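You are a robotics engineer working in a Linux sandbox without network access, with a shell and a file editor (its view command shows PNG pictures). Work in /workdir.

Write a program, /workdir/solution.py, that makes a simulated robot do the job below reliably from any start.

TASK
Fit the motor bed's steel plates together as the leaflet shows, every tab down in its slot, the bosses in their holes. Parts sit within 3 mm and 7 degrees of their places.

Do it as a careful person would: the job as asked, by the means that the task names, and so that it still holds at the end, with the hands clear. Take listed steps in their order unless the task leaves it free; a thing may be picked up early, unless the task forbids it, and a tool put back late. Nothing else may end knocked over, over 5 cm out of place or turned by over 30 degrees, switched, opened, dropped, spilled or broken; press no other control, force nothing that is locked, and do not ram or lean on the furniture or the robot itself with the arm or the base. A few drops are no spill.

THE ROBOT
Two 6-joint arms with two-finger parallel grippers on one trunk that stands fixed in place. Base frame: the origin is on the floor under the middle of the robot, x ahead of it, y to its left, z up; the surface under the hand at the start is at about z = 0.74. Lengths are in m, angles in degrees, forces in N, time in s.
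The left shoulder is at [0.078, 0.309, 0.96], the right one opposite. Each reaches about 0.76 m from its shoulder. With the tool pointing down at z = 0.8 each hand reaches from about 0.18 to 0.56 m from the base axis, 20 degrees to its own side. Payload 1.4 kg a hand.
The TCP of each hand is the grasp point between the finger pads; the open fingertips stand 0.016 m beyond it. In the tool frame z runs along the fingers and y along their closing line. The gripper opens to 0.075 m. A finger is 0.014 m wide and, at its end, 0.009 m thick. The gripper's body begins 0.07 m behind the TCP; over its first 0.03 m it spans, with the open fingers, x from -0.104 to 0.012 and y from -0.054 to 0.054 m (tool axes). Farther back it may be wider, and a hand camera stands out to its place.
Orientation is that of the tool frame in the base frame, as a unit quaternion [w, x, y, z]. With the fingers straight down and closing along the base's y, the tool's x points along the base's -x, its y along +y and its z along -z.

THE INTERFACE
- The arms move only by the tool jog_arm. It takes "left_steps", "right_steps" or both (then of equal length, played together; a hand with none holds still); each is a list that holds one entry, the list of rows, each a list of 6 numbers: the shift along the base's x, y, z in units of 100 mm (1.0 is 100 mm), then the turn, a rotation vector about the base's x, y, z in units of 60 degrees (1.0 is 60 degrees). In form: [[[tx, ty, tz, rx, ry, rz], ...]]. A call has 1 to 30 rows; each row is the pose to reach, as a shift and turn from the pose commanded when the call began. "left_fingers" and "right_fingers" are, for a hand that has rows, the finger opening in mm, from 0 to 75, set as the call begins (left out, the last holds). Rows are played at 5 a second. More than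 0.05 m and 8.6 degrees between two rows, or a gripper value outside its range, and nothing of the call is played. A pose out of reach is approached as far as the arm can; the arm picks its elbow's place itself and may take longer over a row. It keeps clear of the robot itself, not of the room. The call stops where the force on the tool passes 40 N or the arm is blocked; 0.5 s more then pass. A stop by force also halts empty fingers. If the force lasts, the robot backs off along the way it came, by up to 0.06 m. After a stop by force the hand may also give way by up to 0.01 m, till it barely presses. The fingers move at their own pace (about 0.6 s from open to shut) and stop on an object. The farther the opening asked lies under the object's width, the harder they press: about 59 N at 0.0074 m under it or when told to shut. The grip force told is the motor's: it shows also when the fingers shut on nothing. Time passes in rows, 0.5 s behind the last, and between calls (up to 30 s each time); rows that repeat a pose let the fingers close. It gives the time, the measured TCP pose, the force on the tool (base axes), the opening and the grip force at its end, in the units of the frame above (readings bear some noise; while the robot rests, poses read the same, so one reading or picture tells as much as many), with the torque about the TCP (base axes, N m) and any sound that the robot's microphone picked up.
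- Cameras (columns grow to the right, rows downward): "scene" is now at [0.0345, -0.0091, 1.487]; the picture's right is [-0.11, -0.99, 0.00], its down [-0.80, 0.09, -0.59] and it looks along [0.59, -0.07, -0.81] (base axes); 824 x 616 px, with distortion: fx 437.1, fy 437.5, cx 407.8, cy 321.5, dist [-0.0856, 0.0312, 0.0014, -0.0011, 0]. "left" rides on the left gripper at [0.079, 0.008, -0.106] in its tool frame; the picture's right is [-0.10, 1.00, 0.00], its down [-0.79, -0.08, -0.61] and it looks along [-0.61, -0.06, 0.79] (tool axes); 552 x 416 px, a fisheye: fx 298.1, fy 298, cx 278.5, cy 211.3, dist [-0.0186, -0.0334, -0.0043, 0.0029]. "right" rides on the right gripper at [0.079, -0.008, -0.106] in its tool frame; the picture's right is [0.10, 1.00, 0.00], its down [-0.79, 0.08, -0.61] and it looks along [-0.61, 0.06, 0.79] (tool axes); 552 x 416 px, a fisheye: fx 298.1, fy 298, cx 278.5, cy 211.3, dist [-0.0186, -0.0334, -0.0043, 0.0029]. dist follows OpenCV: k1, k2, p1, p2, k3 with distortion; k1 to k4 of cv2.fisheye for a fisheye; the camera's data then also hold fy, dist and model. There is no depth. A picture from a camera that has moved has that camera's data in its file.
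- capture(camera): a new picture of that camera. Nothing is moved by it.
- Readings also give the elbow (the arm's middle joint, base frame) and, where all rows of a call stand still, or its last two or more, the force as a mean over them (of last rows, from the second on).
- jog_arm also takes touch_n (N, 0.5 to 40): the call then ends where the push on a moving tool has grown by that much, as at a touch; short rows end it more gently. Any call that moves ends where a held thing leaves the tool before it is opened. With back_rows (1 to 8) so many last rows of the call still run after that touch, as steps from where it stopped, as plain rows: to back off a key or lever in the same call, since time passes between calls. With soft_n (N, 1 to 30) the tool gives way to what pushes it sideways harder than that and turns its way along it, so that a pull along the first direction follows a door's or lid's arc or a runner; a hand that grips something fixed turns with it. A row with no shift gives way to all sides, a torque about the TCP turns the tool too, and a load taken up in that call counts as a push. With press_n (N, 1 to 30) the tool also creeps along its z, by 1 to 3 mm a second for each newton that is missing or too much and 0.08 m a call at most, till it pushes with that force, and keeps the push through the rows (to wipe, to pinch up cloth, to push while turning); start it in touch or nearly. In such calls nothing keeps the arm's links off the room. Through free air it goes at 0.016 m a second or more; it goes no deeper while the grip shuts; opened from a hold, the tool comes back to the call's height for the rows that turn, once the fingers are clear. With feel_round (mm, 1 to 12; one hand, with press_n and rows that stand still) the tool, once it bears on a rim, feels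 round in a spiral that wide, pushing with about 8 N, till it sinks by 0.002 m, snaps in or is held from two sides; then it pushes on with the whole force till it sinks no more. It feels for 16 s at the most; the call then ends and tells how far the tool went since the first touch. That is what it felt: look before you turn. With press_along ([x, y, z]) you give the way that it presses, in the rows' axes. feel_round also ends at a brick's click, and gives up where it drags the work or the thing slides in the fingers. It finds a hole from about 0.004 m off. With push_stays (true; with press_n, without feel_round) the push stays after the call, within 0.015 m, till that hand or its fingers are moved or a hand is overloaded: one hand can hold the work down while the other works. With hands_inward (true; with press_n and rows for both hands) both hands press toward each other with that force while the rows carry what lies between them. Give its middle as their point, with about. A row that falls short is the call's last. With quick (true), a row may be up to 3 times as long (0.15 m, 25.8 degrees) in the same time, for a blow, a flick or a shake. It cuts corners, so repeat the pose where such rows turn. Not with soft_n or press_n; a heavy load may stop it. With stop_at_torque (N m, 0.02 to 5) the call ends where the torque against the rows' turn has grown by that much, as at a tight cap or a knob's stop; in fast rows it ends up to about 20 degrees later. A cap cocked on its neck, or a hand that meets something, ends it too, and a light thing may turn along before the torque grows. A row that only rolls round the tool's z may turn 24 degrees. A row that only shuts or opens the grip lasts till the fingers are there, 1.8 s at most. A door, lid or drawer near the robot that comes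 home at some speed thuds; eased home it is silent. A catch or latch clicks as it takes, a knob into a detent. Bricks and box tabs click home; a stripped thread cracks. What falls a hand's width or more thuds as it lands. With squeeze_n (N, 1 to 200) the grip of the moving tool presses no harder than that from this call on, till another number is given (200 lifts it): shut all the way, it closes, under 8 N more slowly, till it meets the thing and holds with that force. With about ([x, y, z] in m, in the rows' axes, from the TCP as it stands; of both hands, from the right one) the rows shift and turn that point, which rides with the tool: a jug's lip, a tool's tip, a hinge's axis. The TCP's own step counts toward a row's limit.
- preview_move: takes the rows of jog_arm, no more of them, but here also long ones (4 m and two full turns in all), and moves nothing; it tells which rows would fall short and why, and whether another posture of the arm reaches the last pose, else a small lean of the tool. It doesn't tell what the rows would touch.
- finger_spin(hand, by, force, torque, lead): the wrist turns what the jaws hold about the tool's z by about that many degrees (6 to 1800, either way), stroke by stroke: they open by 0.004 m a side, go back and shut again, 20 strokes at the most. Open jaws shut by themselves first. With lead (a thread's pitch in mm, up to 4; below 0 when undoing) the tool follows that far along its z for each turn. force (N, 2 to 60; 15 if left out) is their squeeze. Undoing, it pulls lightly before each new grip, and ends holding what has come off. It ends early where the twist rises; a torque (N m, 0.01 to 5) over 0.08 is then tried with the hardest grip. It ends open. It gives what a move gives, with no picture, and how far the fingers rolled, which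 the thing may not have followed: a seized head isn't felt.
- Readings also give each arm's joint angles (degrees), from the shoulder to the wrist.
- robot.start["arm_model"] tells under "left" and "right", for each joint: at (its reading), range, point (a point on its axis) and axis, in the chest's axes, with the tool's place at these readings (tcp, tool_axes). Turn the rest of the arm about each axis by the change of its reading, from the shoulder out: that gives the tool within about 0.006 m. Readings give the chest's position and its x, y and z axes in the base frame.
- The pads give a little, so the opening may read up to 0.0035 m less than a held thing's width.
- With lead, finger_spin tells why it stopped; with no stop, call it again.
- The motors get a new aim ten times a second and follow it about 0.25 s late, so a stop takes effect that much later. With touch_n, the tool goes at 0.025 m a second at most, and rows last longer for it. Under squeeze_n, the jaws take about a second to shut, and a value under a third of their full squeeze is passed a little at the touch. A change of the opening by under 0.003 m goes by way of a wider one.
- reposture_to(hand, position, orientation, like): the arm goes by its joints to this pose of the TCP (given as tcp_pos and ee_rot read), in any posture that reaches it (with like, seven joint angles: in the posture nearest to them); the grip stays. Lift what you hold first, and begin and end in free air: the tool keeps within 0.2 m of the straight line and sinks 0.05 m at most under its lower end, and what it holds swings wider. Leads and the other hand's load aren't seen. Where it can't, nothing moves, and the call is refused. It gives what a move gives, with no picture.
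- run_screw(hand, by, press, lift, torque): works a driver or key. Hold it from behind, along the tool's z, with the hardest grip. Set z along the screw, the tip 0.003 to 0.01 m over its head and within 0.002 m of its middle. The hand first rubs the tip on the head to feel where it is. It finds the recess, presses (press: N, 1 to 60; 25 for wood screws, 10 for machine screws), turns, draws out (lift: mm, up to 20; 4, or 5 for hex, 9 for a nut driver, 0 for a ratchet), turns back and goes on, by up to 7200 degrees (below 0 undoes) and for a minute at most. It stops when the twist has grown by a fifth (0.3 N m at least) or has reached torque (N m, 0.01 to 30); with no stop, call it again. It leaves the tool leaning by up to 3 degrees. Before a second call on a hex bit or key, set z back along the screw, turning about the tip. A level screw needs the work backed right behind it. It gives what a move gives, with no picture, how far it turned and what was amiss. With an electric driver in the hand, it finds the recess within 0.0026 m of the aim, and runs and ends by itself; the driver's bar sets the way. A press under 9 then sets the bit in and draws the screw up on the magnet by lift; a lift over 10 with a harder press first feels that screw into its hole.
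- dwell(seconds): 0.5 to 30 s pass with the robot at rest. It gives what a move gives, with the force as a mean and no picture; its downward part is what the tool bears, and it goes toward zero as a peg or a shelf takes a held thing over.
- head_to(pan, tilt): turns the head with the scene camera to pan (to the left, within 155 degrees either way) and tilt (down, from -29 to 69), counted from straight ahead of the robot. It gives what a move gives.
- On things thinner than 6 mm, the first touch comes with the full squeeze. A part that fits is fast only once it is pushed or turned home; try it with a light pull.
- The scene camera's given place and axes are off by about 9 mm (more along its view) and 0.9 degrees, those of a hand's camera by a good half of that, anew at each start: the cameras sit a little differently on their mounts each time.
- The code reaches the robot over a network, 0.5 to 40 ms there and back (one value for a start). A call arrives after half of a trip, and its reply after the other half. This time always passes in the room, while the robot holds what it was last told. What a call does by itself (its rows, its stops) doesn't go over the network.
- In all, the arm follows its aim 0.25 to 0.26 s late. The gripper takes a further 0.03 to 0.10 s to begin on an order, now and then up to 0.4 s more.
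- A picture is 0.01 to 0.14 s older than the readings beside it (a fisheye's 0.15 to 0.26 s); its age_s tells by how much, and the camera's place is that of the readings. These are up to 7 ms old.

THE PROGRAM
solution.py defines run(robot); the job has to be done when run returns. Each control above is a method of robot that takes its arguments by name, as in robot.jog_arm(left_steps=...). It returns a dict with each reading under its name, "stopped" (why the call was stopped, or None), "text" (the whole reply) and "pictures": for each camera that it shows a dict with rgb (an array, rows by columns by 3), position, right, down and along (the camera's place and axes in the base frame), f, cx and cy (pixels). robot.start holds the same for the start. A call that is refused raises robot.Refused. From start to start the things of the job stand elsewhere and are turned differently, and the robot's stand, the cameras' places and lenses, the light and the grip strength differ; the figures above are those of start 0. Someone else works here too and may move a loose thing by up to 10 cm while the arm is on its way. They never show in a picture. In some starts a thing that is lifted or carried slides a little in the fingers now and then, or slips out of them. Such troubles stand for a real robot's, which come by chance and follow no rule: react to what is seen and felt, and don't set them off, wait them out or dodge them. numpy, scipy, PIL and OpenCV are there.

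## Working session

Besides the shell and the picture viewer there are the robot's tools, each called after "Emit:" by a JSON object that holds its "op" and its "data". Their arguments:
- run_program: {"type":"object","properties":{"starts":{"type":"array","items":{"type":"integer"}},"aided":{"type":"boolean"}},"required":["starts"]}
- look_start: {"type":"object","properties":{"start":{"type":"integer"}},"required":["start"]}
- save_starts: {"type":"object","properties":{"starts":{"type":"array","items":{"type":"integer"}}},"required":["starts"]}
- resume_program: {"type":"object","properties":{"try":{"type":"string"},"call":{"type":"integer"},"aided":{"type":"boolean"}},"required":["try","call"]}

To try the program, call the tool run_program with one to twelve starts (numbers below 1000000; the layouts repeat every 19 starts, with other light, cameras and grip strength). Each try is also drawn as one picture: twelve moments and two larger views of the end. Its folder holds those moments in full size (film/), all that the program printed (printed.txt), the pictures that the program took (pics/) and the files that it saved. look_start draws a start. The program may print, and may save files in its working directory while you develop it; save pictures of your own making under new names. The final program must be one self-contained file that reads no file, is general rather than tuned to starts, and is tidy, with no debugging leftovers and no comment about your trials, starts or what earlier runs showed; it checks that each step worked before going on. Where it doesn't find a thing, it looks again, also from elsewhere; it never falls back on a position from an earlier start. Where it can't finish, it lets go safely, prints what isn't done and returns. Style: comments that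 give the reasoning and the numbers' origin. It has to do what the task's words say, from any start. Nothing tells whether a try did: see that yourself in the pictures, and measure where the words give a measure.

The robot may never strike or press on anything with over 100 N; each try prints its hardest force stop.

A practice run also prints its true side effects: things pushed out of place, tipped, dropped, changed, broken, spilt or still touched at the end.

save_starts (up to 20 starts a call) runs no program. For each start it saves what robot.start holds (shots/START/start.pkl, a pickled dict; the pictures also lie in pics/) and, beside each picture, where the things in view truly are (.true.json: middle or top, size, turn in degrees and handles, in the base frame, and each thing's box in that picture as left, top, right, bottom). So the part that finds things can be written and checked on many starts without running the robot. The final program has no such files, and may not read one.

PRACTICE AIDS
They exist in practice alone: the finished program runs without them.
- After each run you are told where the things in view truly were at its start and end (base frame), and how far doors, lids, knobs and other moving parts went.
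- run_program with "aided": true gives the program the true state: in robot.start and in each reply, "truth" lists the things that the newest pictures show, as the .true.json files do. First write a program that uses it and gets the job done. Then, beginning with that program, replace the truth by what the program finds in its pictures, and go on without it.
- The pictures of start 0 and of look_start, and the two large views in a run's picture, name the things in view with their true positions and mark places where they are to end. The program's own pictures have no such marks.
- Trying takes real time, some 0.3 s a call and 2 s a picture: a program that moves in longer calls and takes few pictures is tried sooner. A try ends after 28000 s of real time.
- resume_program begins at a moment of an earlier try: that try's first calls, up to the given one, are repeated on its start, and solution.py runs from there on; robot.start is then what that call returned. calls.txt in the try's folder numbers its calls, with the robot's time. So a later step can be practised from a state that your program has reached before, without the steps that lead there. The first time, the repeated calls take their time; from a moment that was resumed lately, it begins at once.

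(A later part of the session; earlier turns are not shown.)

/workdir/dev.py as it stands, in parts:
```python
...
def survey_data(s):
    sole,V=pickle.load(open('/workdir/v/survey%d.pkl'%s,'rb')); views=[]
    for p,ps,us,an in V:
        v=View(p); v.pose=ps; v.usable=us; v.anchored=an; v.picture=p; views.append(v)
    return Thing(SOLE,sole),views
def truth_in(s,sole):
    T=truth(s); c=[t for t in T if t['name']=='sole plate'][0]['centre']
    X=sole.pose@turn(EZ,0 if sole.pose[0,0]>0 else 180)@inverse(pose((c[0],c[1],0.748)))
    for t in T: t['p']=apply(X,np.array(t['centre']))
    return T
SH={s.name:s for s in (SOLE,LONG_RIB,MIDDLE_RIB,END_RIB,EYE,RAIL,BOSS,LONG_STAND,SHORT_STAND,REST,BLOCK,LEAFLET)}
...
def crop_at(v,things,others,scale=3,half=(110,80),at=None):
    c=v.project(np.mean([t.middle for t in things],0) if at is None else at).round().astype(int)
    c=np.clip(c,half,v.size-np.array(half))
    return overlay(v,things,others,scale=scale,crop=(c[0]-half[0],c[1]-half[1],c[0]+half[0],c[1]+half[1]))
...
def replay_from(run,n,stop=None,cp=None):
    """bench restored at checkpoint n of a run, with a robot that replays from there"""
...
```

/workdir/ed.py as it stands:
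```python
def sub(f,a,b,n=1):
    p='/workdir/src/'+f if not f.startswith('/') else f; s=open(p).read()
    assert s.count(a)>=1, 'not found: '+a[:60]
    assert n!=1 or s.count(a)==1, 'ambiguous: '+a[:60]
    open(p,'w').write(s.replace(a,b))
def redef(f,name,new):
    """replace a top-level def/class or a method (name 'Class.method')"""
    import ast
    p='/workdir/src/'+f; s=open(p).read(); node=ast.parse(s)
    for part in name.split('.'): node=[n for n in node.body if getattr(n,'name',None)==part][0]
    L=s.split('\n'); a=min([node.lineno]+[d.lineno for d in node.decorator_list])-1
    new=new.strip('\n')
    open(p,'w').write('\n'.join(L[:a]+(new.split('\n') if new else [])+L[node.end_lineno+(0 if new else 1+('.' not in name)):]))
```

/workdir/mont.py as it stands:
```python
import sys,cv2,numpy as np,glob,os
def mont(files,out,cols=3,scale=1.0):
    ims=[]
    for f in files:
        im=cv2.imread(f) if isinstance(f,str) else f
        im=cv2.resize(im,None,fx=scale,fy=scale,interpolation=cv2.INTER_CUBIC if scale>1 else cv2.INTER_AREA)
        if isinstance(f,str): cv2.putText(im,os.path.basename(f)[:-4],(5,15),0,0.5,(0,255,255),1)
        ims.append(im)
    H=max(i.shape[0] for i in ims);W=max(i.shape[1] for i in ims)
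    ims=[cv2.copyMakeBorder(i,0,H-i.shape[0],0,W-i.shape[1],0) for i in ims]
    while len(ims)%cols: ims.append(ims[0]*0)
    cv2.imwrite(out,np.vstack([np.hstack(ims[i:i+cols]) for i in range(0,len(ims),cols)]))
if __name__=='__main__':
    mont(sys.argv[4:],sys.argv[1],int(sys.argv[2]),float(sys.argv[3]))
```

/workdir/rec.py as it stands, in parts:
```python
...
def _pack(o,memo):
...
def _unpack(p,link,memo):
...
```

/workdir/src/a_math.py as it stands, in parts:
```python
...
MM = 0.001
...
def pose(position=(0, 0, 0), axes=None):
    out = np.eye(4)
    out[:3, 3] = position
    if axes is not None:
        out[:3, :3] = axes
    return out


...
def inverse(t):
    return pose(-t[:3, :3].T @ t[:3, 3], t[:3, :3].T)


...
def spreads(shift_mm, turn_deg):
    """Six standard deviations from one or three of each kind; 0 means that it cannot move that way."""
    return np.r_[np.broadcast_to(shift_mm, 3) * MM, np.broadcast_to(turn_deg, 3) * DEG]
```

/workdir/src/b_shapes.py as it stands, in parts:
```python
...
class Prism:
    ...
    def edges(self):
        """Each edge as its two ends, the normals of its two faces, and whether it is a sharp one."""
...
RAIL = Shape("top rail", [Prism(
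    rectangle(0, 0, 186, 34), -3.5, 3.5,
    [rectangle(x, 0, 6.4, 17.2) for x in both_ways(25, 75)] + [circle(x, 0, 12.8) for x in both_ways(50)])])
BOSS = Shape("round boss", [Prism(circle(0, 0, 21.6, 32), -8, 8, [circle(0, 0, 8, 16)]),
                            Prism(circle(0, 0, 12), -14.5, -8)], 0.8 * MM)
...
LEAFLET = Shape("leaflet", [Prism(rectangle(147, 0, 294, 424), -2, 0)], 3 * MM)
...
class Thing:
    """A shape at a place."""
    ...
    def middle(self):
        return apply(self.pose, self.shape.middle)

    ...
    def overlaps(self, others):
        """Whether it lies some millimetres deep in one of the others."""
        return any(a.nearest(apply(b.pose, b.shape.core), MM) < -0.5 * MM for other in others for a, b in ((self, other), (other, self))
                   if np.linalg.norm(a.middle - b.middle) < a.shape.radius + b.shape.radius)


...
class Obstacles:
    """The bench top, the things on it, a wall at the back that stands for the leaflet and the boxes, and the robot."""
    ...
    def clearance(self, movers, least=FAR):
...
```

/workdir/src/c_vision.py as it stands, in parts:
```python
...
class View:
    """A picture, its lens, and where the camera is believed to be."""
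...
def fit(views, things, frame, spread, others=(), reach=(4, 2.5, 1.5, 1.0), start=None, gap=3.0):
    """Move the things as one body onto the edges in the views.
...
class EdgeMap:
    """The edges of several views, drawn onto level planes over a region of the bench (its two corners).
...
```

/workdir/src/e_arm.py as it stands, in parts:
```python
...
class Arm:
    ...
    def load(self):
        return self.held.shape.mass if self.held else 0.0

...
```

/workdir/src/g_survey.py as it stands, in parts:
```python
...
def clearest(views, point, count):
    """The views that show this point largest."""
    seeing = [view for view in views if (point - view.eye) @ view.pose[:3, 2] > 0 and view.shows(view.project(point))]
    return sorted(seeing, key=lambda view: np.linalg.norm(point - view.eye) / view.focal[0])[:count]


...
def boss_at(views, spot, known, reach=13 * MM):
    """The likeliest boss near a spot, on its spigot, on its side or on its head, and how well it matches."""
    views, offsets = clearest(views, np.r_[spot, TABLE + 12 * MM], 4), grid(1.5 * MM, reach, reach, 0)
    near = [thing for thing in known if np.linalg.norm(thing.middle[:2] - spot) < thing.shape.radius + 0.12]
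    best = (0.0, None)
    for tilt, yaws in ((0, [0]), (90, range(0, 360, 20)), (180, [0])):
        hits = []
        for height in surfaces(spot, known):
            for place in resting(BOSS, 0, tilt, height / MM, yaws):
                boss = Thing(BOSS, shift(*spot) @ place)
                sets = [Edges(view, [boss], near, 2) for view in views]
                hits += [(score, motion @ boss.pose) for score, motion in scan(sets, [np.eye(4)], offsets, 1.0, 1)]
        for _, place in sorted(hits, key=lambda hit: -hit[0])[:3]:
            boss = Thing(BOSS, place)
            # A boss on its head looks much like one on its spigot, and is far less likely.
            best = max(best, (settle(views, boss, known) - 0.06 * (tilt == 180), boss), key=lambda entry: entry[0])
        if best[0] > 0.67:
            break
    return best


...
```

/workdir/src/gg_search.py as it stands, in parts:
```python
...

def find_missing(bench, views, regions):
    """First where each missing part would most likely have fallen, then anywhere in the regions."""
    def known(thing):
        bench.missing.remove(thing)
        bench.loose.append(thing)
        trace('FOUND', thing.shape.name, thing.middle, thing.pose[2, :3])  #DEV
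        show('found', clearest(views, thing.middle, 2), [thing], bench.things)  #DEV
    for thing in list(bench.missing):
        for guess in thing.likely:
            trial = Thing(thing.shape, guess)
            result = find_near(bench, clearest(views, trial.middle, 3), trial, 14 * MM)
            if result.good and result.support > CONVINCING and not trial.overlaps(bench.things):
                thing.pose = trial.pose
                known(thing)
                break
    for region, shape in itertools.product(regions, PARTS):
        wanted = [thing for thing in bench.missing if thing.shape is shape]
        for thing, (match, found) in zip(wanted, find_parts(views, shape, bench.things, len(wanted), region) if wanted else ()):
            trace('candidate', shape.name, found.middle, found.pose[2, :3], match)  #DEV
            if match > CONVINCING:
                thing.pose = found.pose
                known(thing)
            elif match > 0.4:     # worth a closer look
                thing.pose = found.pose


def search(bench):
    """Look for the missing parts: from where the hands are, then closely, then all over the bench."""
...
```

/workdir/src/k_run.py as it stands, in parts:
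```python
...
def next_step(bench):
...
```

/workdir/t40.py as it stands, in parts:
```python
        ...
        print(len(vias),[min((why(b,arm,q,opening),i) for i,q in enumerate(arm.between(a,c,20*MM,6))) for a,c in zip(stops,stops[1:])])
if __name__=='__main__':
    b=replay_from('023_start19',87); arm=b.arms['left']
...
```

View /workdir/runs/024_start41/film.png

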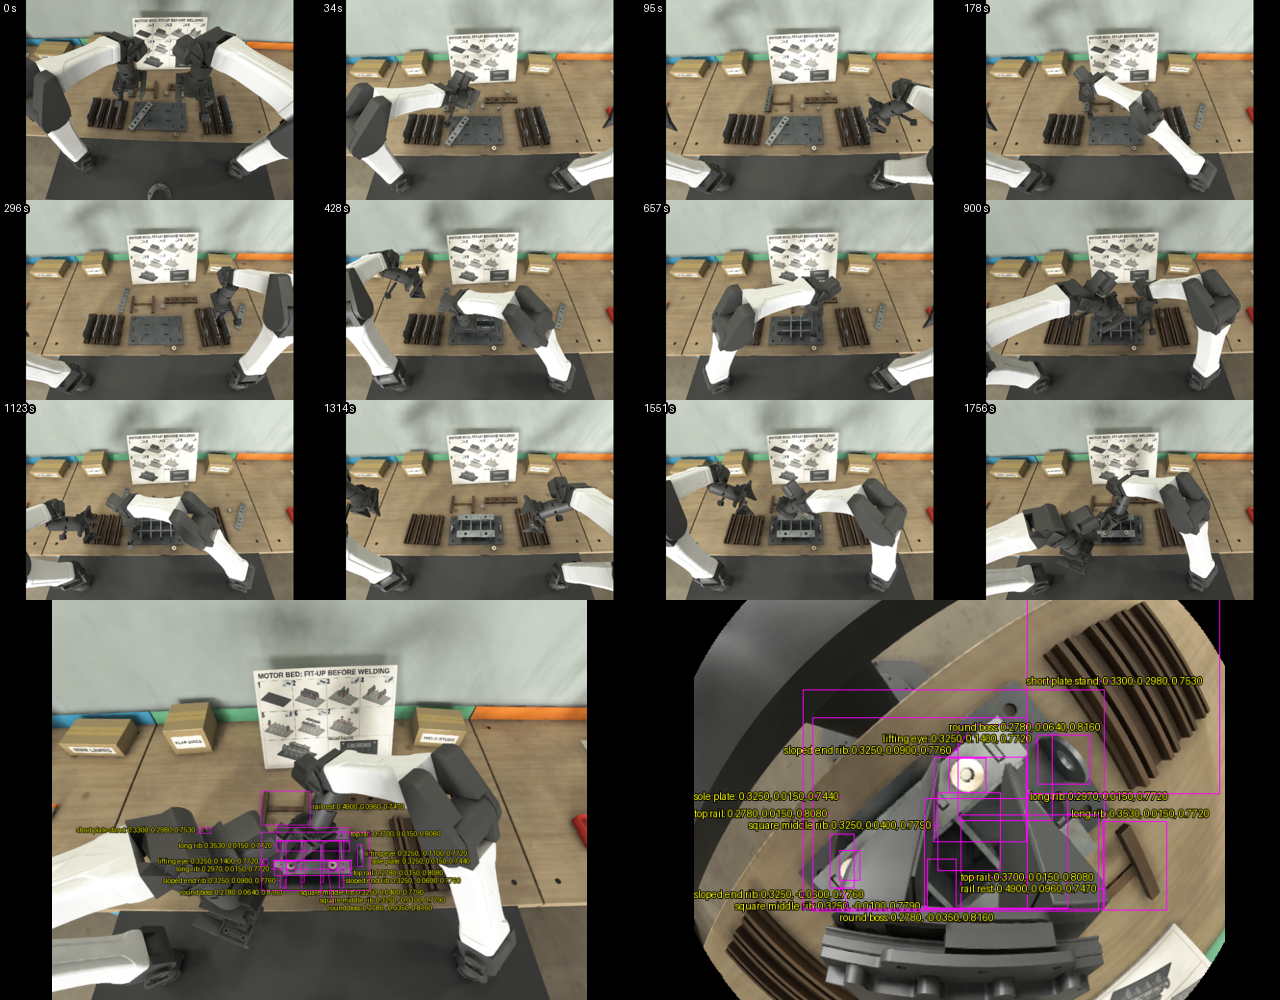

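```bash
cd /workdir && cat > t49.py <<'E'
from dev import *
import dev
class Got(BaseException): pass
def grab(run,cp,nth=1):
    """views of the nth find_missing with regions"""
    b=replay_from(run,cp); out=[]
    g=dev.search.__globals__; old=g['find_missing']
    def fm(bench,views,regions):
        if regions:
            out.append((bench,list(views),regions))
            if len(out)==nth: raise Got
        return old(bench,views,regions)
    g['find_missing']=fm; tr=g['trace']; g['trace']=lambda *a:None
    try: next_step(b)
    except Got: pass
    finally: g['find_missing']=old; g['trace']=tr
    return out[-1]
if __name__=='__main__':
    ims=[]
    for run,cp,spot in (('024_start45',99,(0.702,-0.241)),('024_start43',98,(0.732,-0.09)),('024_start40',91,(0.712,0.062))):
        b,views,_=grab(run,cp); V=clearest(views,np.r_[spot,0.75],4)
        pickle.dump((_pack:=dev._pack)(b,{}),open('v/tmp.pkl','wb'))
        for v in V: ims.append(crop_at(v,[],[],scale=5,half=(30,25),at=np.r_[spot,0.75]))
        print([round(np.linalg.norm(v.eye-np.r_[spot,0.75]),2) for v in V])
    mont(ims,'v/a.png',4)
E
python3 t49.py; grep checkpoint runs/024_start48/trace.txt | tail -8; awk '$1>=455 && $1<=562' runs/024_start48/trace.txt | grep -E "TAKE|TROUBLE|LOSE|candidate|FITTED|near round"
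```

```text
[np.float64(0.28), np.float64(0.28), np.float64(1.01)]
[np.float64(0.31), np.float64(0.33), np.float64(0.37), np.float64(0.42)]
[np.float64(0.31), np.float64(0.32), np.float64(0.4), np.float64(0.4)]
468 checkpoint 466 t 1234.00 wall 2093 cpu 257 MB 311
549 checkpoint 548 t 1495.40 wall 2519 cpu 346 MB 311
626 checkpoint 625 t 1751.20 wall 2857 cpu 430 MB 311
639 checkpoint 638 t 1815.30 wall 2933 cpu 445 MB 311
639 checkpoint 638 t 1815.30 wall 2937 cpu 448 MB 311
716 checkpoint 715 t 2065.90 wall 3255 cpu 533 MB 311
    checkpoint(bench)  #DEV
  File "solution.py", line 2710, in checkpoint
468 FITTED round boss [0.43 -0.11 -0.26 -0.25 -1.52 -0.03] 0.72 154
468 TROUBLE the round boss cannot be taken as it lies
468 LOSE round boss [0.210 -0.081 0.750]
484 near round boss [0.15 -0.21 0.05 -0.44 0.11 -0.00] 0.76 156
484 near round boss [-0.33 -0.11 0.01 -0.05 0.47 0.00] 0.86 171
484 candidate round boss [0.211 -0.080 0.751] [-1.00 -0.00 0.00] 0.52
537 near round boss [0.28 0.14 0.44 0.16 0.54 -0.00] 0.76 296
537 near round boss [-0.48 0.11 0.59 -0.02 0.07 0.00] 0.73 367
537 near round boss [-0.24 0.10 0.33 -0.24 0.68 -0.00] 0.81 287
537 candidate round boss [0.204 0.601 0.750] [-1.00 -0.00 -0.01] 0.39
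549 near round boss [0.28 0.14 0.44 0.15 0.53 -0.00] 0.76 296
549 near round boss [-0.49 0.12 0.59 -0.04 0.08 0.00] 0.73 366
549 near round boss [-0.25 0.07 0.36 -0.25 0.80 0.00] 0.82 289
549 candidate round boss [0.304 0.010 0.816] [-1.00 -0.00 -0.06] 0.38
549 TROUBLE a round boss is nowhere to be seen
561 near round boss [0.13 -0.21 0.06 -0.52 0.10 0.00] 0.75 156
561 near round boss [-0.28 0.05 0.25 0.10 0.47 -0.00] 0.85 176
561 candidate round boss [0.211 -0.080 0.751] [-1.00 -0.00 -0.01] 0.53
```

View /workdir/v/a.png

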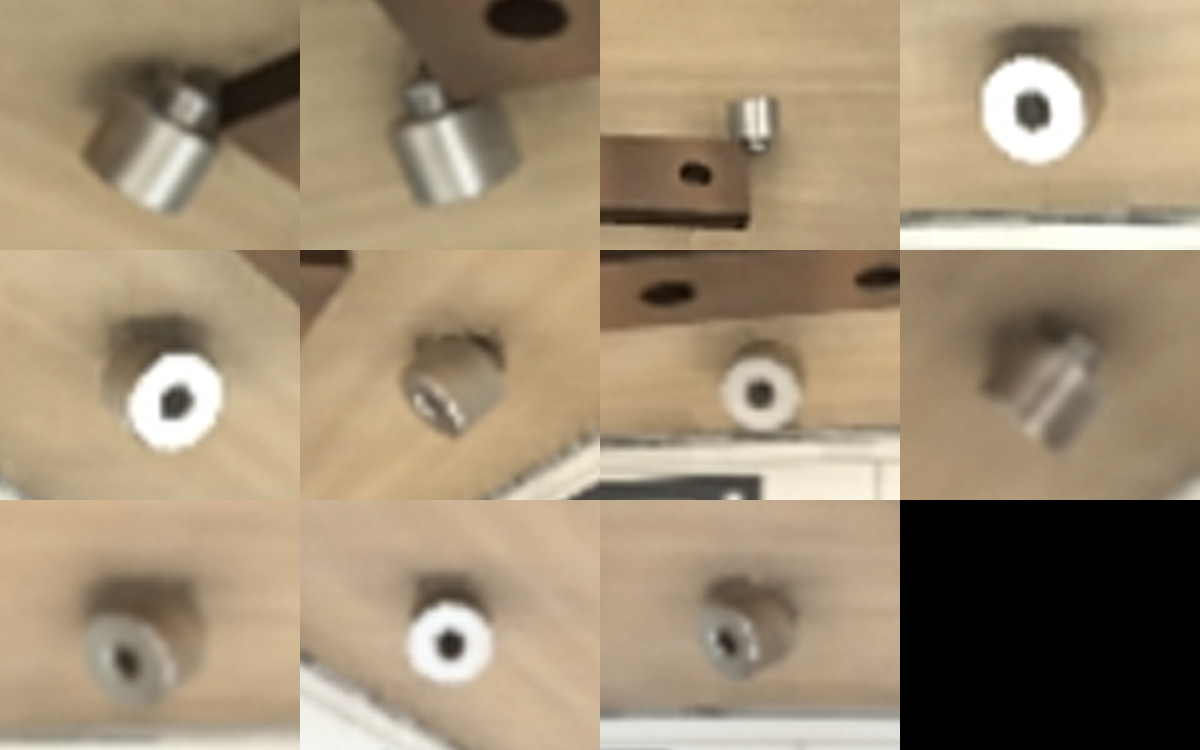

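```bash
cd /workdir && sed -n '/^class Edges/,$p' src/c_vision.py
```

```text
class Edges:
    """The edge points of some things that one view should show, about `gap` pixels apart."""

    def __init__(self, view, things, others=(), gap=3.0):
        self.view = view
        parts = []
        for number, thing in enumerate(things):
            shape, eye = thing.shape, apply(inverse(thing.pose), view.eye)
            sight = eye - shape.points
            reach = np.linalg.norm(sight, axis=1)
            sight /= reach[:, None]
            facing = np.c_[np.sum(sight * shape.first, 1), np.sum(sight * shape.second, 1)]
            first, second = (facing > 0).T
            end_on = np.sqrt(np.maximum(1 - np.sum(sight * shape.tangents, 1) ** 2, 0))
            # The far edge of a face seen at under 7 degrees would be taken for its near edge.
            keep = np.where(shape.sharp, facing.max(1) > 0.12, first != second) & (end_on > 0.25)
            keep &= shape.rank < shape.spacing * end_on * view.focal[0] / reach / gap
            index = np.flatnonzero(keep)
            index = index[view.shows(view.project(apply(thing.pose, shape.points[index])))]
            lifted = shape.points[index] + 0.2 * MM * (shape.first[index] + shape.second[index]) + 0.5 * MM * sight[index]
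            parts.append(np.c_[apply(thing.pose, shape.points[index]), shape.tangents[index] @ thing.pose[:3, :3].T,
                               apply(thing.pose, lifted), np.full(len(index), number), index,
                               (first != second)[index], shape.edge[index] + 10000 * number])
        rows = np.vstack(parts)
        for thing in {id(t): t for t in (*things, *others, *view.blockers)}.values():
            rays, middle = rows[:, 6:9] - view.eye, thing.middle - view.eye
            close = np.flatnonzero(np.linalg.norm(cross(unit(rays), middle), axis=1) < thing.shape.radius)
            if len(close):
                back = inverse(thing.pose)
                rows = np.delete(rows, close[thing.shape.hides(apply(back, view.eye), apply(back, rows[close, 6:9]))], 0)
        self.points, self.tangents = rows[:, :3], rows[:, 3:6]
        self.owner, self.index, self.edge = (rows[:, i].astype(int) for i in (9, 10, 12))
        self.outline = rows[:, 11] > 0

    def __len__(self):
        return len(self.points)

    def draw(self, motion):
        """Pixels and their normals after the things have made this motion."""
        points = apply(motion, self.points)
        pixels = self.view.project(points)
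        along = unit(self.view.project(points + 1e-4 * self.tangents @ motion[:3, :3].T) - pixels)
        return points, pixels, np.c_[-along[:, 1], along[:, 0]]

    def look(self, pixels, normals, reach):
        """The colour steps along each normal: where they are (px) and how clear (0 to 1)."""
        steps = np.arange(-reach - 1.5, reach + 1.6, 0.5)
        along = np.c_[normals[:, 1], -normals[:, 0]]
        profile = 0
        for side in (-1.3, 0, 1.3):
            grid = ((pixels + side * along)[:, None] + steps[:, None] * normals[:, None]).astype(np.float32)
            profile = profile + cv2.remap(self.view.image, grid, None, cv2.INTER_LINEAR, borderMode=cv2.BORDER_REPLICATE) / 3
        slope = np.sqrt(np.mean((profile[:, 2:] - profile[:, :-2]) ** 2, 2))
        before, here, after = slope[:, :-2], slope[:, 1:-1], slope[:, 2:]
        peak = (here > before) & (here >= after)
        where = steps[2:-2] + 0.25 * (before - after) / np.minimum(before - 2 * here + after, -1e-6) * peak
        return where, peak * here ** 2 / (here ** 2 + 3.5 ** 2) * (0.5 + 0.5 * here / (slope.max(1, keepdims=True) + 1e-6))


class Fit:
    """Result of fitting: the motion that the things have to make, how well they then match, how sure it is."""

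    def __init__(self, motion, six, matched, covariance, sets):
        self.motion, self.six, self.covariance, self.sets = motion, six, covariance, sets
        self.each = matched
        self.count = len(matched)
        self.support = float(matched.mean()) if len(matched) else 0.0
        self.evidence = float(matched.sum())


def fit(views, things, frame, spread, others=(), reach=(4, 2.5, 1.5, 1.0), start=None, gap=3.0):
    """Move the things as one body onto the edges in the views.

    The motion is a shift and turn in `frame`, expected to be within `spread`. Each round looks a shorter
    way (`reach`, px) for an edge, and takes all edges in reach by their clearness and nearness.
    """
    back, free = inverse(frame), spread > 0
    six = np.zeros(6) if start is None else np.array(start, float)
    covariance, sets, matched = np.diag(spread ** 2), [], np.zeros(0)
    for number, width in enumerate(reach):
        if number in (0, 2):      # what is hidden changes as the things move
            base = frame @ from_six(six) @ back
            placed = [Thing(t.shape, base @ t.pose) for t in things]
            rest = [t for t in others if t not in things]
            sets = [s for s in (Edges(view, placed, rest, gap) for view in views) if len(s)]
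            base = inverse(base)
        if not sets:
            break
        found = []
        for edges in sets:
            here = frame @ from_six(six)
            points, pixels, normals = edges.draw(here @ back @ base)
            arms = points - here[:3, 3]
            pull = np.stack([np.sum((edges.view.project(points + 1e-5 * axis) - pixels) * normals, 1) / 1e-5
                             for axis in np.eye(3)], 1)
            found.append((np.c_[pull @ frame[:3, :3], cross(arms, pull) @ frame[:3, :3]],
                          *edges.look(pixels, normals, np.ceil(2 * width))))
        slopes, where, clear = (np.vstack(column) for column in zip(*found))
        step = np.zeros(6)
        for _ in range(4):
            miss = where - (slopes @ step)[:, None]
            weights = clear * np.exp(-0.5 * (miss / (0.6 * width)) ** 2)
            total = weights.sum(1)
            aim = (weights * where).sum(1) / (total + 1e-9)
            # Neighbouring points err alike, so each counts as if it were good to 1.2 px at best.
            trust = total / (total + 0.15) * np.minimum(clear.max(1) + 0.2, 1) / max(1.2, 0.8 * width) ** 2
            matrix = (slopes.T * trust @ slopes)[np.ix_(free, free)] + np.diag(spread[free] ** -2.0)
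            step[free] = np.linalg.solve(matrix, (slopes.T @ (trust * aim))[free] - six[free] / spread[free] ** 2)
        covariance[np.ix_(free, free)] = np.linalg.inv(matrix)
        matched = (clear * np.exp(-0.5 * ((where - (slopes @ step)[:, None]) / 0.8) ** 2)).max(1)
        six = np.r_[six[:3] + step[:3], rotation_vector(rotation(step[3:]) @ rotation(six[3:]))]
    return Fit(frame @ from_six(six) @ back, six, matched, covariance, sets)


def grid(step, *half_widths):
    """All offsets on a grid, with one column for each half width."""
    axes = [np.arange(-round(h / step), round(h / step) + 1) * step for h in half_widths]
    return np.stack(np.meshgrid(*axes, indexing="ij"), -1).reshape(-1, len(axes))


def scan(sets, motions, offsets, slack, keep=3, apart=8 * MM, most=160):
    """Try every motion with every offset on sets of Edges; the best few, with scores, no two nearer than `apart`."""
    sets = [edges for edges in sets if len(edges)]
    hits = []
    for motion in motions if sets else ():
        score = np.zeros(len(offsets), np.float32)
        for edges in sets:
            view, stride = edges.view, 1 + len(edges) // most
            points, _, normals = (column[::stride] for column in edges.draw(motion))
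            direction = np.rint(np.arctan2(normals[:, 1], normals[:, 0]) / (np.pi / 8)).astype(int) % 8
            local = ((points - view.eye) @ view.pose[:3, :3]).astype(np.float32)
            local = local + (offsets @ view.pose[:3, :3]).astype(np.float32)[:, None]
            at = np.clip(np.rint(view.project_local(local)).astype(int), 0, view.size - 1)
            score += view.contrast(slack)[direction, at[..., 1], at[..., 0]].sum(1) * stride
        for _ in range(keep):
            best = score.argmax()
            hits.append((float(score[best]), pose(offsets[best]) @ motion))
            score[np.linalg.norm(offsets - offsets[best], axis=1) < apart] = -np.inf
    kept = []
    for score, motion in sorted(hits, key=lambda hit: -hit[0]):
        probe = sets[0].points[::1 + len(sets[0]) // 12]
        if all(np.linalg.norm(apply(motion, probe) - apply(other, probe), axis=1).max() > apart for _, other in kept):
            kept.append((score, motion))
            if len(kept) == keep:
                break
    return kept


def best_fit(views, things, frame, spread, others, hits, **options):
    """The best of the fits that start from each of a scan's hits."""
    fits = [fit(views, things, frame, spread, others, start=to_six(inverse(frame) @ motion @ frame), **options)
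            for _, motion in hits or [(0, np.eye(4))]]
    return max(fits, key=lambda result: result.evidence)


class EdgeMap:
    """The edges of several views, drawn onto level planes over a region of the bench (its two corners).

    A level edge falls on the same cells from every view only in the plane at its true height, so it adds up there.
    """
    CELL, STEP = 1.5 * MM, 4 * MM
    FULL = 120                    # a perfectly clear edge; whole numbers add up fastest

    def __init__(self, views, region, explained=()):
        """The edges of the `explained` things are left out."""
        self.corner = np.array(region[0], float)
        self.size = 8 * np.ceil((region[1] - self.corner) / self.CELL / 8).astype(int)
        self.views, self.levels, self.masks = views, {}, [view.usable.copy() for view in views]
        for view, mask in zip(views, self.masks) if explained else ():
            drawn = np.zeros_like(mask)
            pixels = np.rint(view.project(Edges(view, explained, gap=1.5).points)).astype(int)
            drawn[pixels[:, 1], pixels[:, 0]] = 1
            for thing in explained:
                if thing.shape is LEAFLET:    # its drawings look like parts
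                    ahead = thing.probes[(thing.probes - view.eye) @ view.pose[:3, 2] > 0.05]
                    if len(ahead):
                        cv2.fillConvexPoly(drawn, cv2.convexHull(np.rint(view.project(ahead)).astype(np.int32)), 1)
            mask[cv2.dilate(drawn, np.ones((5, 5))) > 0] = 0

    def _draw(self, number):
        """For each cell, the edge's clearness times the cosine and sine of twice its direction, and the clearness."""
        cells = np.indices(self.size // 8).transpose(1, 2, 0) * 8 + 3.5
        points = np.dstack([self.corner + cells * self.CELL, np.full(cells.shape[:2], TABLE + number * self.STEP)])
        total = np.zeros((4, *self.size), np.float32)
        for view, mask in zip(self.views, self.masks):
            sight = points - view.eye
            pixels = view.project(points)
            pixels[unit(sight) @ view.pose[:3, 2] < 0.3] = -1000
            rows, columns = np.nonzero(view.shows(pixels))
            if len(rows):
                box = np.s_[rows.min():rows.max() + 1, columns.min():columns.max() + 1]
                # Pixels to a cell, along the foreshortened way: coarse views count less.
                detail = np.minimum(view.focal[0] * self.CELL * np.abs(sight[..., 2]) / np.sum(sight ** 2, 2), 1)
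                pixels, weight = (cv2.resize(a[box].astype(np.float32), None, fx=8, fy=8) for a in (pixels, detail))
                mask_here = cv2.remap(mask, pixels, None, cv2.INTER_NEAREST)
                weight *= cv2.erode(cv2.copyMakeBorder(mask_here[4:-4, 4:-4], 4, 4, 4, 4, cv2.BORDER_CONSTANT), np.ones((3, 3)))
                yy, xy, xx = gradients(cv2.remap(view.image, pixels, None, cv2.INTER_LINEAR))
                scale = weight / (xx + yy + 36)
                for plane, part in zip(total, ((yy - xx) * scale, -2 * xy * scale, (xx + yy) * scale, weight)):
                    plane[8 * box[0].start:8 * box[0].stop, 8 * box[1].start:8 * box[1].stop] += part
        return [cv2.GaussianBlur(part / (total[3] + 0.3), (0, 0), 0.8) for part in total[:3]]

    def _level(self, number):
        """How well each cell agrees with an edge at 0, 22.5, 45 and 67.5 degrees; across these, the sign turns."""
        if number not in self.levels:
            cosine, sine, _ = self._draw(number)
            self.levels[number] = [np.rint(self.FULL * (cosine * np.cos(a) + sine * np.sin(a))).astype(np.int16)
                                   for a in np.arange(4) * np.pi / 4]
        return self.levels[number]

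    def match(self, points, tangents):
        """The summed clearness of edges at these points, for each shift of them by whole cells."""
        score = np.zeros(self.size, np.int16)
        ways = np.rint(np.arctan2(tangents[:, 1], tangents[:, 0]) / (np.pi / 8)).astype(int) % 8
        cells = np.rint((points - TABLE * EZ) / [self.CELL, self.CELL, self.STEP]).astype(int)
        rows, columns = self.size.tolist()
        for (x, y, number), way in zip(cells.tolist(), ways.tolist()):
            if abs(x) < rows and abs(y) < columns:
                part = score[max(-x, 0):rows - max(x, 0), max(-y, 0):columns - max(y, 0)]
                plane = self._level(number)[way % 4][max(x, 0):rows + min(x, 0), max(y, 0):columns + min(y, 0)]
                (np.add if way < 4 else np.subtract)(part, plane, out=part)
        return score

    def find(self, points, tangents, poses, apart=(12 * MM,) * 4):
        """Where these edges, in one of the poses about the origin, match best: (score, pose) pairs."""
        best, which = np.zeros(self.size, np.int16), np.zeros(self.size, np.int16)
        for number, start in enumerate(poses):
            score = self.match(apply(start, points), tangents @ start[:3, :3].T)
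            which[score > best] = number
            np.maximum(best, score, out=best)
        return [(score / self.FULL / len(points), shift(*spot) @ poses[which[cell]])
                for score, spot, cell in self._peaks(best, apart)]

    def spots(self, keep):
        """Where edges of many directions crowd together, as on any small thing however it lies."""
        levels = [[cv2.GaussianBlur(plane, (0, 0), 5) for plane in self._draw(number)] for number in (3, 5)]
        score = np.max([total - np.hypot(cosine, sine) for cosine, sine, total in levels], 0)
        return [spot for _, spot, _ in self._peaks(score, [22 * MM] * keep)]

    def _peaks(self, score, apart):
        """The best cells; each keeps the later ones off by its entry in `apart`."""
        for radius in apart:
            cell = np.unravel_index(score.argmax(), score.shape)
            yield float(score[cell]), self.corner + np.array(cell) * self.CELL, cell
            cv2.circle(score, (int(cell[1]), int(cell[0])), round(radius / self.CELL), -1, -1)


def top_edges(things, most):
    """Points and tangents on the edges that show from above and run more or less level."""
    rows = []
    for thing in things:
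        shape, up = thing.shape, thing.pose[2, :3]
        first, second = shape.first @ up > 0.05, shape.second @ up > 0.05
        shown = np.where(shape.sharp, first | second, first != second) & (np.abs(shape.tangents @ up) < 0.75)
        shown &= ~shape.hides(shape.middle + up, shape.points + 0.3 * MM * (shape.first + shape.second + up))
        rows.append(np.c_[apply(thing.pose, shape.points), shape.tangents @ thing.pose[:3, :3].T,
                          shape.rank / shape.spacing][shown])
    rows = np.vstack(rows)
    rows = rows[np.argsort(rows[:, 6])[:most]]
    return rows[:, :3], rows[:, 3:6]
```

```bash
cd /workdir && cp -r src v/src_024 && python3 - <<'E'
from ed import *
redef('g_survey.py','settle','''
def lined_up(view, thing, others):
    """The view, shifted by the few millimetres that its camera may be off, so that it shows a small thing where it is."""
    result = fit([view], [thing], pose(thing.middle, view.pose[:3, :3]), spreads((2, 2, 0), 0), others, reach=(3.5, 2, 1), gap=2)
    view = copy.copy(view)
    view.pose = inverse(result.motion) @ view.pose
    return view


def settle(views, thing, others):
    """Fit a roughly placed part; how well it then matches (0 if it sinks into another thing or floats)."""
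    spread, gap = {RAIL: (spreads(5, (10, 4, 3)), 4), BOSS: (spreads(3, (2, 2, 8)), 2)}.get(thing.shape, (spreads(5, (8, 6, 4)), 3))
    views = clearest(views, thing.middle, 5)
    for reach in ((5, 3.5, 2.5, 1.5, 1), (2.5, 1.5, 1))[:1 + (thing.shape is BOSS)]:
        if reach[0] < 5:
            views = [lined_up(view, thing, others) for view in views]
        frame = pose(thing.middle, None if thing.shape is BOSS else thing.pose[:3, :3])
        result = fit(views, [thing], frame, spread, others, reach=reach, gap=gap)
        thing.pose = result.motion @ thing.pose
    if result.count < 40 or thing.overlaps(others) or abs(Obstacles(others).clearance([thing])) > 3 * MM:
        return 0.0
    if thing.shape is BOSS:
        return result.support
    # A seam in the bench would do for the long edges, so the short ones have to match as well.
    long = np.abs(np.vstack([edges.tangents for edges in result.sets]) @ thing.pose[:3, 0]) > 0.8
    return min(result.each[group].sum() / (group.sum() + 4) for group in (long, ~long))
''')
sub('g_survey.py','''(90, range(0, 360, 20)), (180, [0])):''','''(90, range(0, 360, 20)), (53.6, range(0, 360, 20)), (180, [0])):''')
sub('g_survey.py','''        if best[0] > 0.67:''','''        if best[0] > 0.97:''')
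E
cat > t50.py <<'E'
from t49 import *
import dev
cases=[]
for run,cp,nth,spot in (('024_start45',99,1,(0.702,-0.241)),('024_start45',99,2,(0.702,-0.241)),('024_start43',98,1,(0.732,-0.09)),('024_start43',98,2,(0.732,-0.09)),('024_start40',91,1,(0.712,0.062)),('024_start40',91,1,(0.693,-0.042)),('024_start48',548,1,(0.211,-0.08)),('024_start48',548,2,(0.211,-0.08))):
    b,views,regions=grab(run,cp,nth)
    for v in views: v.picture=dict(v.picture,rgb=cv2.imencode('.png',v.rgb)[1])
    cases.append((run,nth,spot,[(t.shape.name,t.pose) for t in b.things],regions[0],[(v.picture,v.pose,cv2.imencode('.png',v.usable)[1],v.anchored,dev._pack(v.blockers,{})) for v in views]))
pickle.dump(cases,open('v/bosscases.pkl','wb'))
E
SRC=/workdir/v/src_024 python3 t50.py
cat > t51.py <<'E'
from dev import *
import dev
def cases():
    for run,nth,spot,K,region,V in pickle.load(open('v/bosscases.pkl','rb')):
        views=[]
        for pic,ps,us,an,bl in V:
            v=View(dict(pic,rgb=cv2.imdecode(pic['rgb'],1))); v.pose=ps; v.usable=cv2.imdecode(us,0); v.anchored=an; v.blockers=dev._unpack(bl,None,{}); views.append(v)
        yield run+' %d'%nth,[spot],[Thing(SH[n],p) for n,p in K],region,views
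def layouts(L):
    for s in L:
        sole,views=survey_data(s); K=[Thing(SH[n],p) for n,p in pickle.load(open('/workdir/v/all%d.pkl'%s,'rb'))]
        wall=[t for t in K if t.shape is LEAFLET][0].pose[0,3]+0.04
        yield 'L%d'%s,[t['p'][:2] for t in truth_in(s,sole) if t['name']=='round boss'],[t for t in K if t.shape is not BOSS],np.array([(0.16,-0.66),(wall,0.66)]),views
for name,spots,known,region,views in (cases() if sys.argv[1]=='c' else layouts(map(int,sys.argv[1:]))):
    t0=time.time(); T=[];F=[]
    for spot in EdgeMap(views,region,known).spots(10):
        m,t=boss_at(views,spot,known)
        if t is None: continue
        (T if min(np.linalg.norm(t.middle[:2]-np.array(p)) for p in spots)<0.012 else F).append('%.2f/%d'%(m,np.degrees(np.arccos(np.clip(t.pose[2,2],-1,1)))))
    print(name,'true',*T,'| false',*sorted(F)[::-1][:4],'%.0fs'%(time.time()-t0),flush=True)
E
(python3 t51.py c > v/o1.txt &  python3 t51.py 0 3 7 9 10 12 17 18 2 5 > v/o2.txt; wait); cat v/o1.txt v/o2.txt
```

```text
024_start45 1 true 0.66/53 0.48/53 0.48/55 0.41/57 0.39/53 0.49/55 | false 0.29/91 0.27/0 0.25/53 0.22/55 29s
024_start45 2 true 0.70/52 0.49/92 | false 0.46/57 0.41/52 0.40/90 0.38/91 43s
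024_start43 1 true 0.66/51 0.66/51 0.51/84 0.65/51 | false 0.42/56 0.36/89 0.36/55 0.31/89 43s
024_start43 2 true 0.72/50 0.72/50 | false 0.45/90 0.38/86 0.35/89 0.32/56 37s
024_start40 1 true 0.63/48 0.52/53 0.63/48 0.63/48 0.57/52 0.63/48 | false 0.65/91 0.65/87 0.65/86 0.64/87 40s
024_start40 1 true 0.65/91 0.64/87 0.65/87 0.65/86 | false 0.63/48 0.63/48 0.63/48 0.63/48 40s
024_start48 1 true 0.53/90 0.48/56 0.47/5 0.44/55 | false 0.41/54 0.38/91 0.34/178 0.32/91 38s
024_start48 2 true 0.48/86 0.43/53 0.45/49 0.40/52 | false 0.43/89 0.40/89 0.37/91 0.36/54 34s
L0 true 0.67/2 0.65/4 0.77/1 0.64/90 0.65/90 0.55/3 0.65/4 | false 0.46/90 0.41/95 0.37/91 35s
L3 true 0.83/0 0.71/1 0.71/91 0.73/2 0.51/176 0.42/88 0.72/1 | false 0.46/91 0.44/90 0.39/2 37s
L7 true 0.78/1 0.62/93 0.68/1 0.47/178 0.50/89 0.67/1 0.66/2 0.50/55 | false 0.58/91 0.33/58 39s
L9 true 0.49/89 0.80/0 0.78/0 0.59/89 0.45/95 0.60/88 0.42/52 0.76/0 | false 0.42/90 0.38/91 37s
L10 true 0.62/88 0.82/1 0.70/3 0.70/3 0.66/88 0.68/2 0.38/50 0.70/3 | false 0.52/90 0.39/91 34s
L12 true 0.79/0 0.71/90 0.72/1 0.70/89 0.81/0 0.71/2 0.72/2 0.71/1 | false 0.56/91 0.39/89 40sTraceback (most recent call last):
  File "/workdir/t51.py", line 14, in <module>
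    for name,spots,known,region,views in (cases() if sys.argv[1]=='c' else layouts(map(int,sys.argv[1:]))):
                                          ^^^^^^^^^^^^^^^^^^^^^^^^^^^^^^^^^^^^^^^^^^^^^^^^^^^^^^^^^^^^^^^
  File "/workdir/t51.py", line 13, in layouts
    yield 'L%d'%s,[t['p'][:2] for t in truth_in(s,sole) if t['name']=='round boss'],[t for t in K if t.shape is not BOSS],np.array([(0.16,-0.66),(wall,0.66)]),views
                                       ~~~~~~~~^^^^^^^^
  File "/workdir/dev.py", line 82, in truth_in
    T=truth(s); c=[t for t in T if t['name']=='sole plate'][0]['centre']
                  ~~~~~~~~~~~~~~~~~~~~~~~~~~~~~~~~~~~~~~~~~^^^
IndexError: list index out of range
```

```bash
cd /workdir && sed -i 's/^for name,spots,known,region,views in (cases/if __name__=="__main__":\n for name,spots,known,region,views in (cases/' t51.py && cat > t52.py <<'E'
from t51 import *
ims=[]
def showit(views,t,known):
    V=clearest(views,t.middle,5)[:4]
    for v in V:
        v=lined_up(v,t,known); ims.append(crop_at(v,[t],known,scale=4,half=(30,22)))
    ims.extend([ims[-1]*0]*(4-len(V)))
for name,spots,known,region,views in cases():
    if '48' in name:
        m,t=boss_at(views,np.array(spots[0]),known); print(name,m,t.middle,t.pose[:3,2]); showit(views,t,known)
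for name,spots,known,region,views in layouts([7,12,10]):
    R=[boss_at(views,spot,known) for spot in EdgeMap(views,region,known).spots(10)]
    m,t=max([(m,t) for m,t in R if t and min(np.linalg.norm(t.middle[:2]-np.array(p)) for p in spots)>0.012],key=lambda e:e[0]); print(name,m,t.middle,np.array(spots).round(3).tolist()); showit(views,t,known)
mont(ims,'v/a.png',4)
E
python3 t52.py
```

```text
024_start48 1 0.451759275672457 [ 0.21 -0.09  0.75] [0.07 0.77 0.63]
024_start48 2 0.5502278108550046 [ 0.21 -0.08  0.75] [-0.99  0.12  0.03]
L7 0.5770711891761764 [ 0.35 -0.58  0.75] [[0.525, 0.185], [0.815, -0.231], [0.37, -0.085], [0.553, 0.068]]
L12 0.556341646649191 [ 0.17 -0.58  0.75] [[0.531, -0.355], [0.547, -0.297], [0.234, -0.185], [0.321, -0.067]]
L10 0.5181151196640131 [ 0.2  -0.56  0.75] [[0.23, -0.061], [0.346, 0.144], [0.587, -0.031], [0.471, -0.107]]
```

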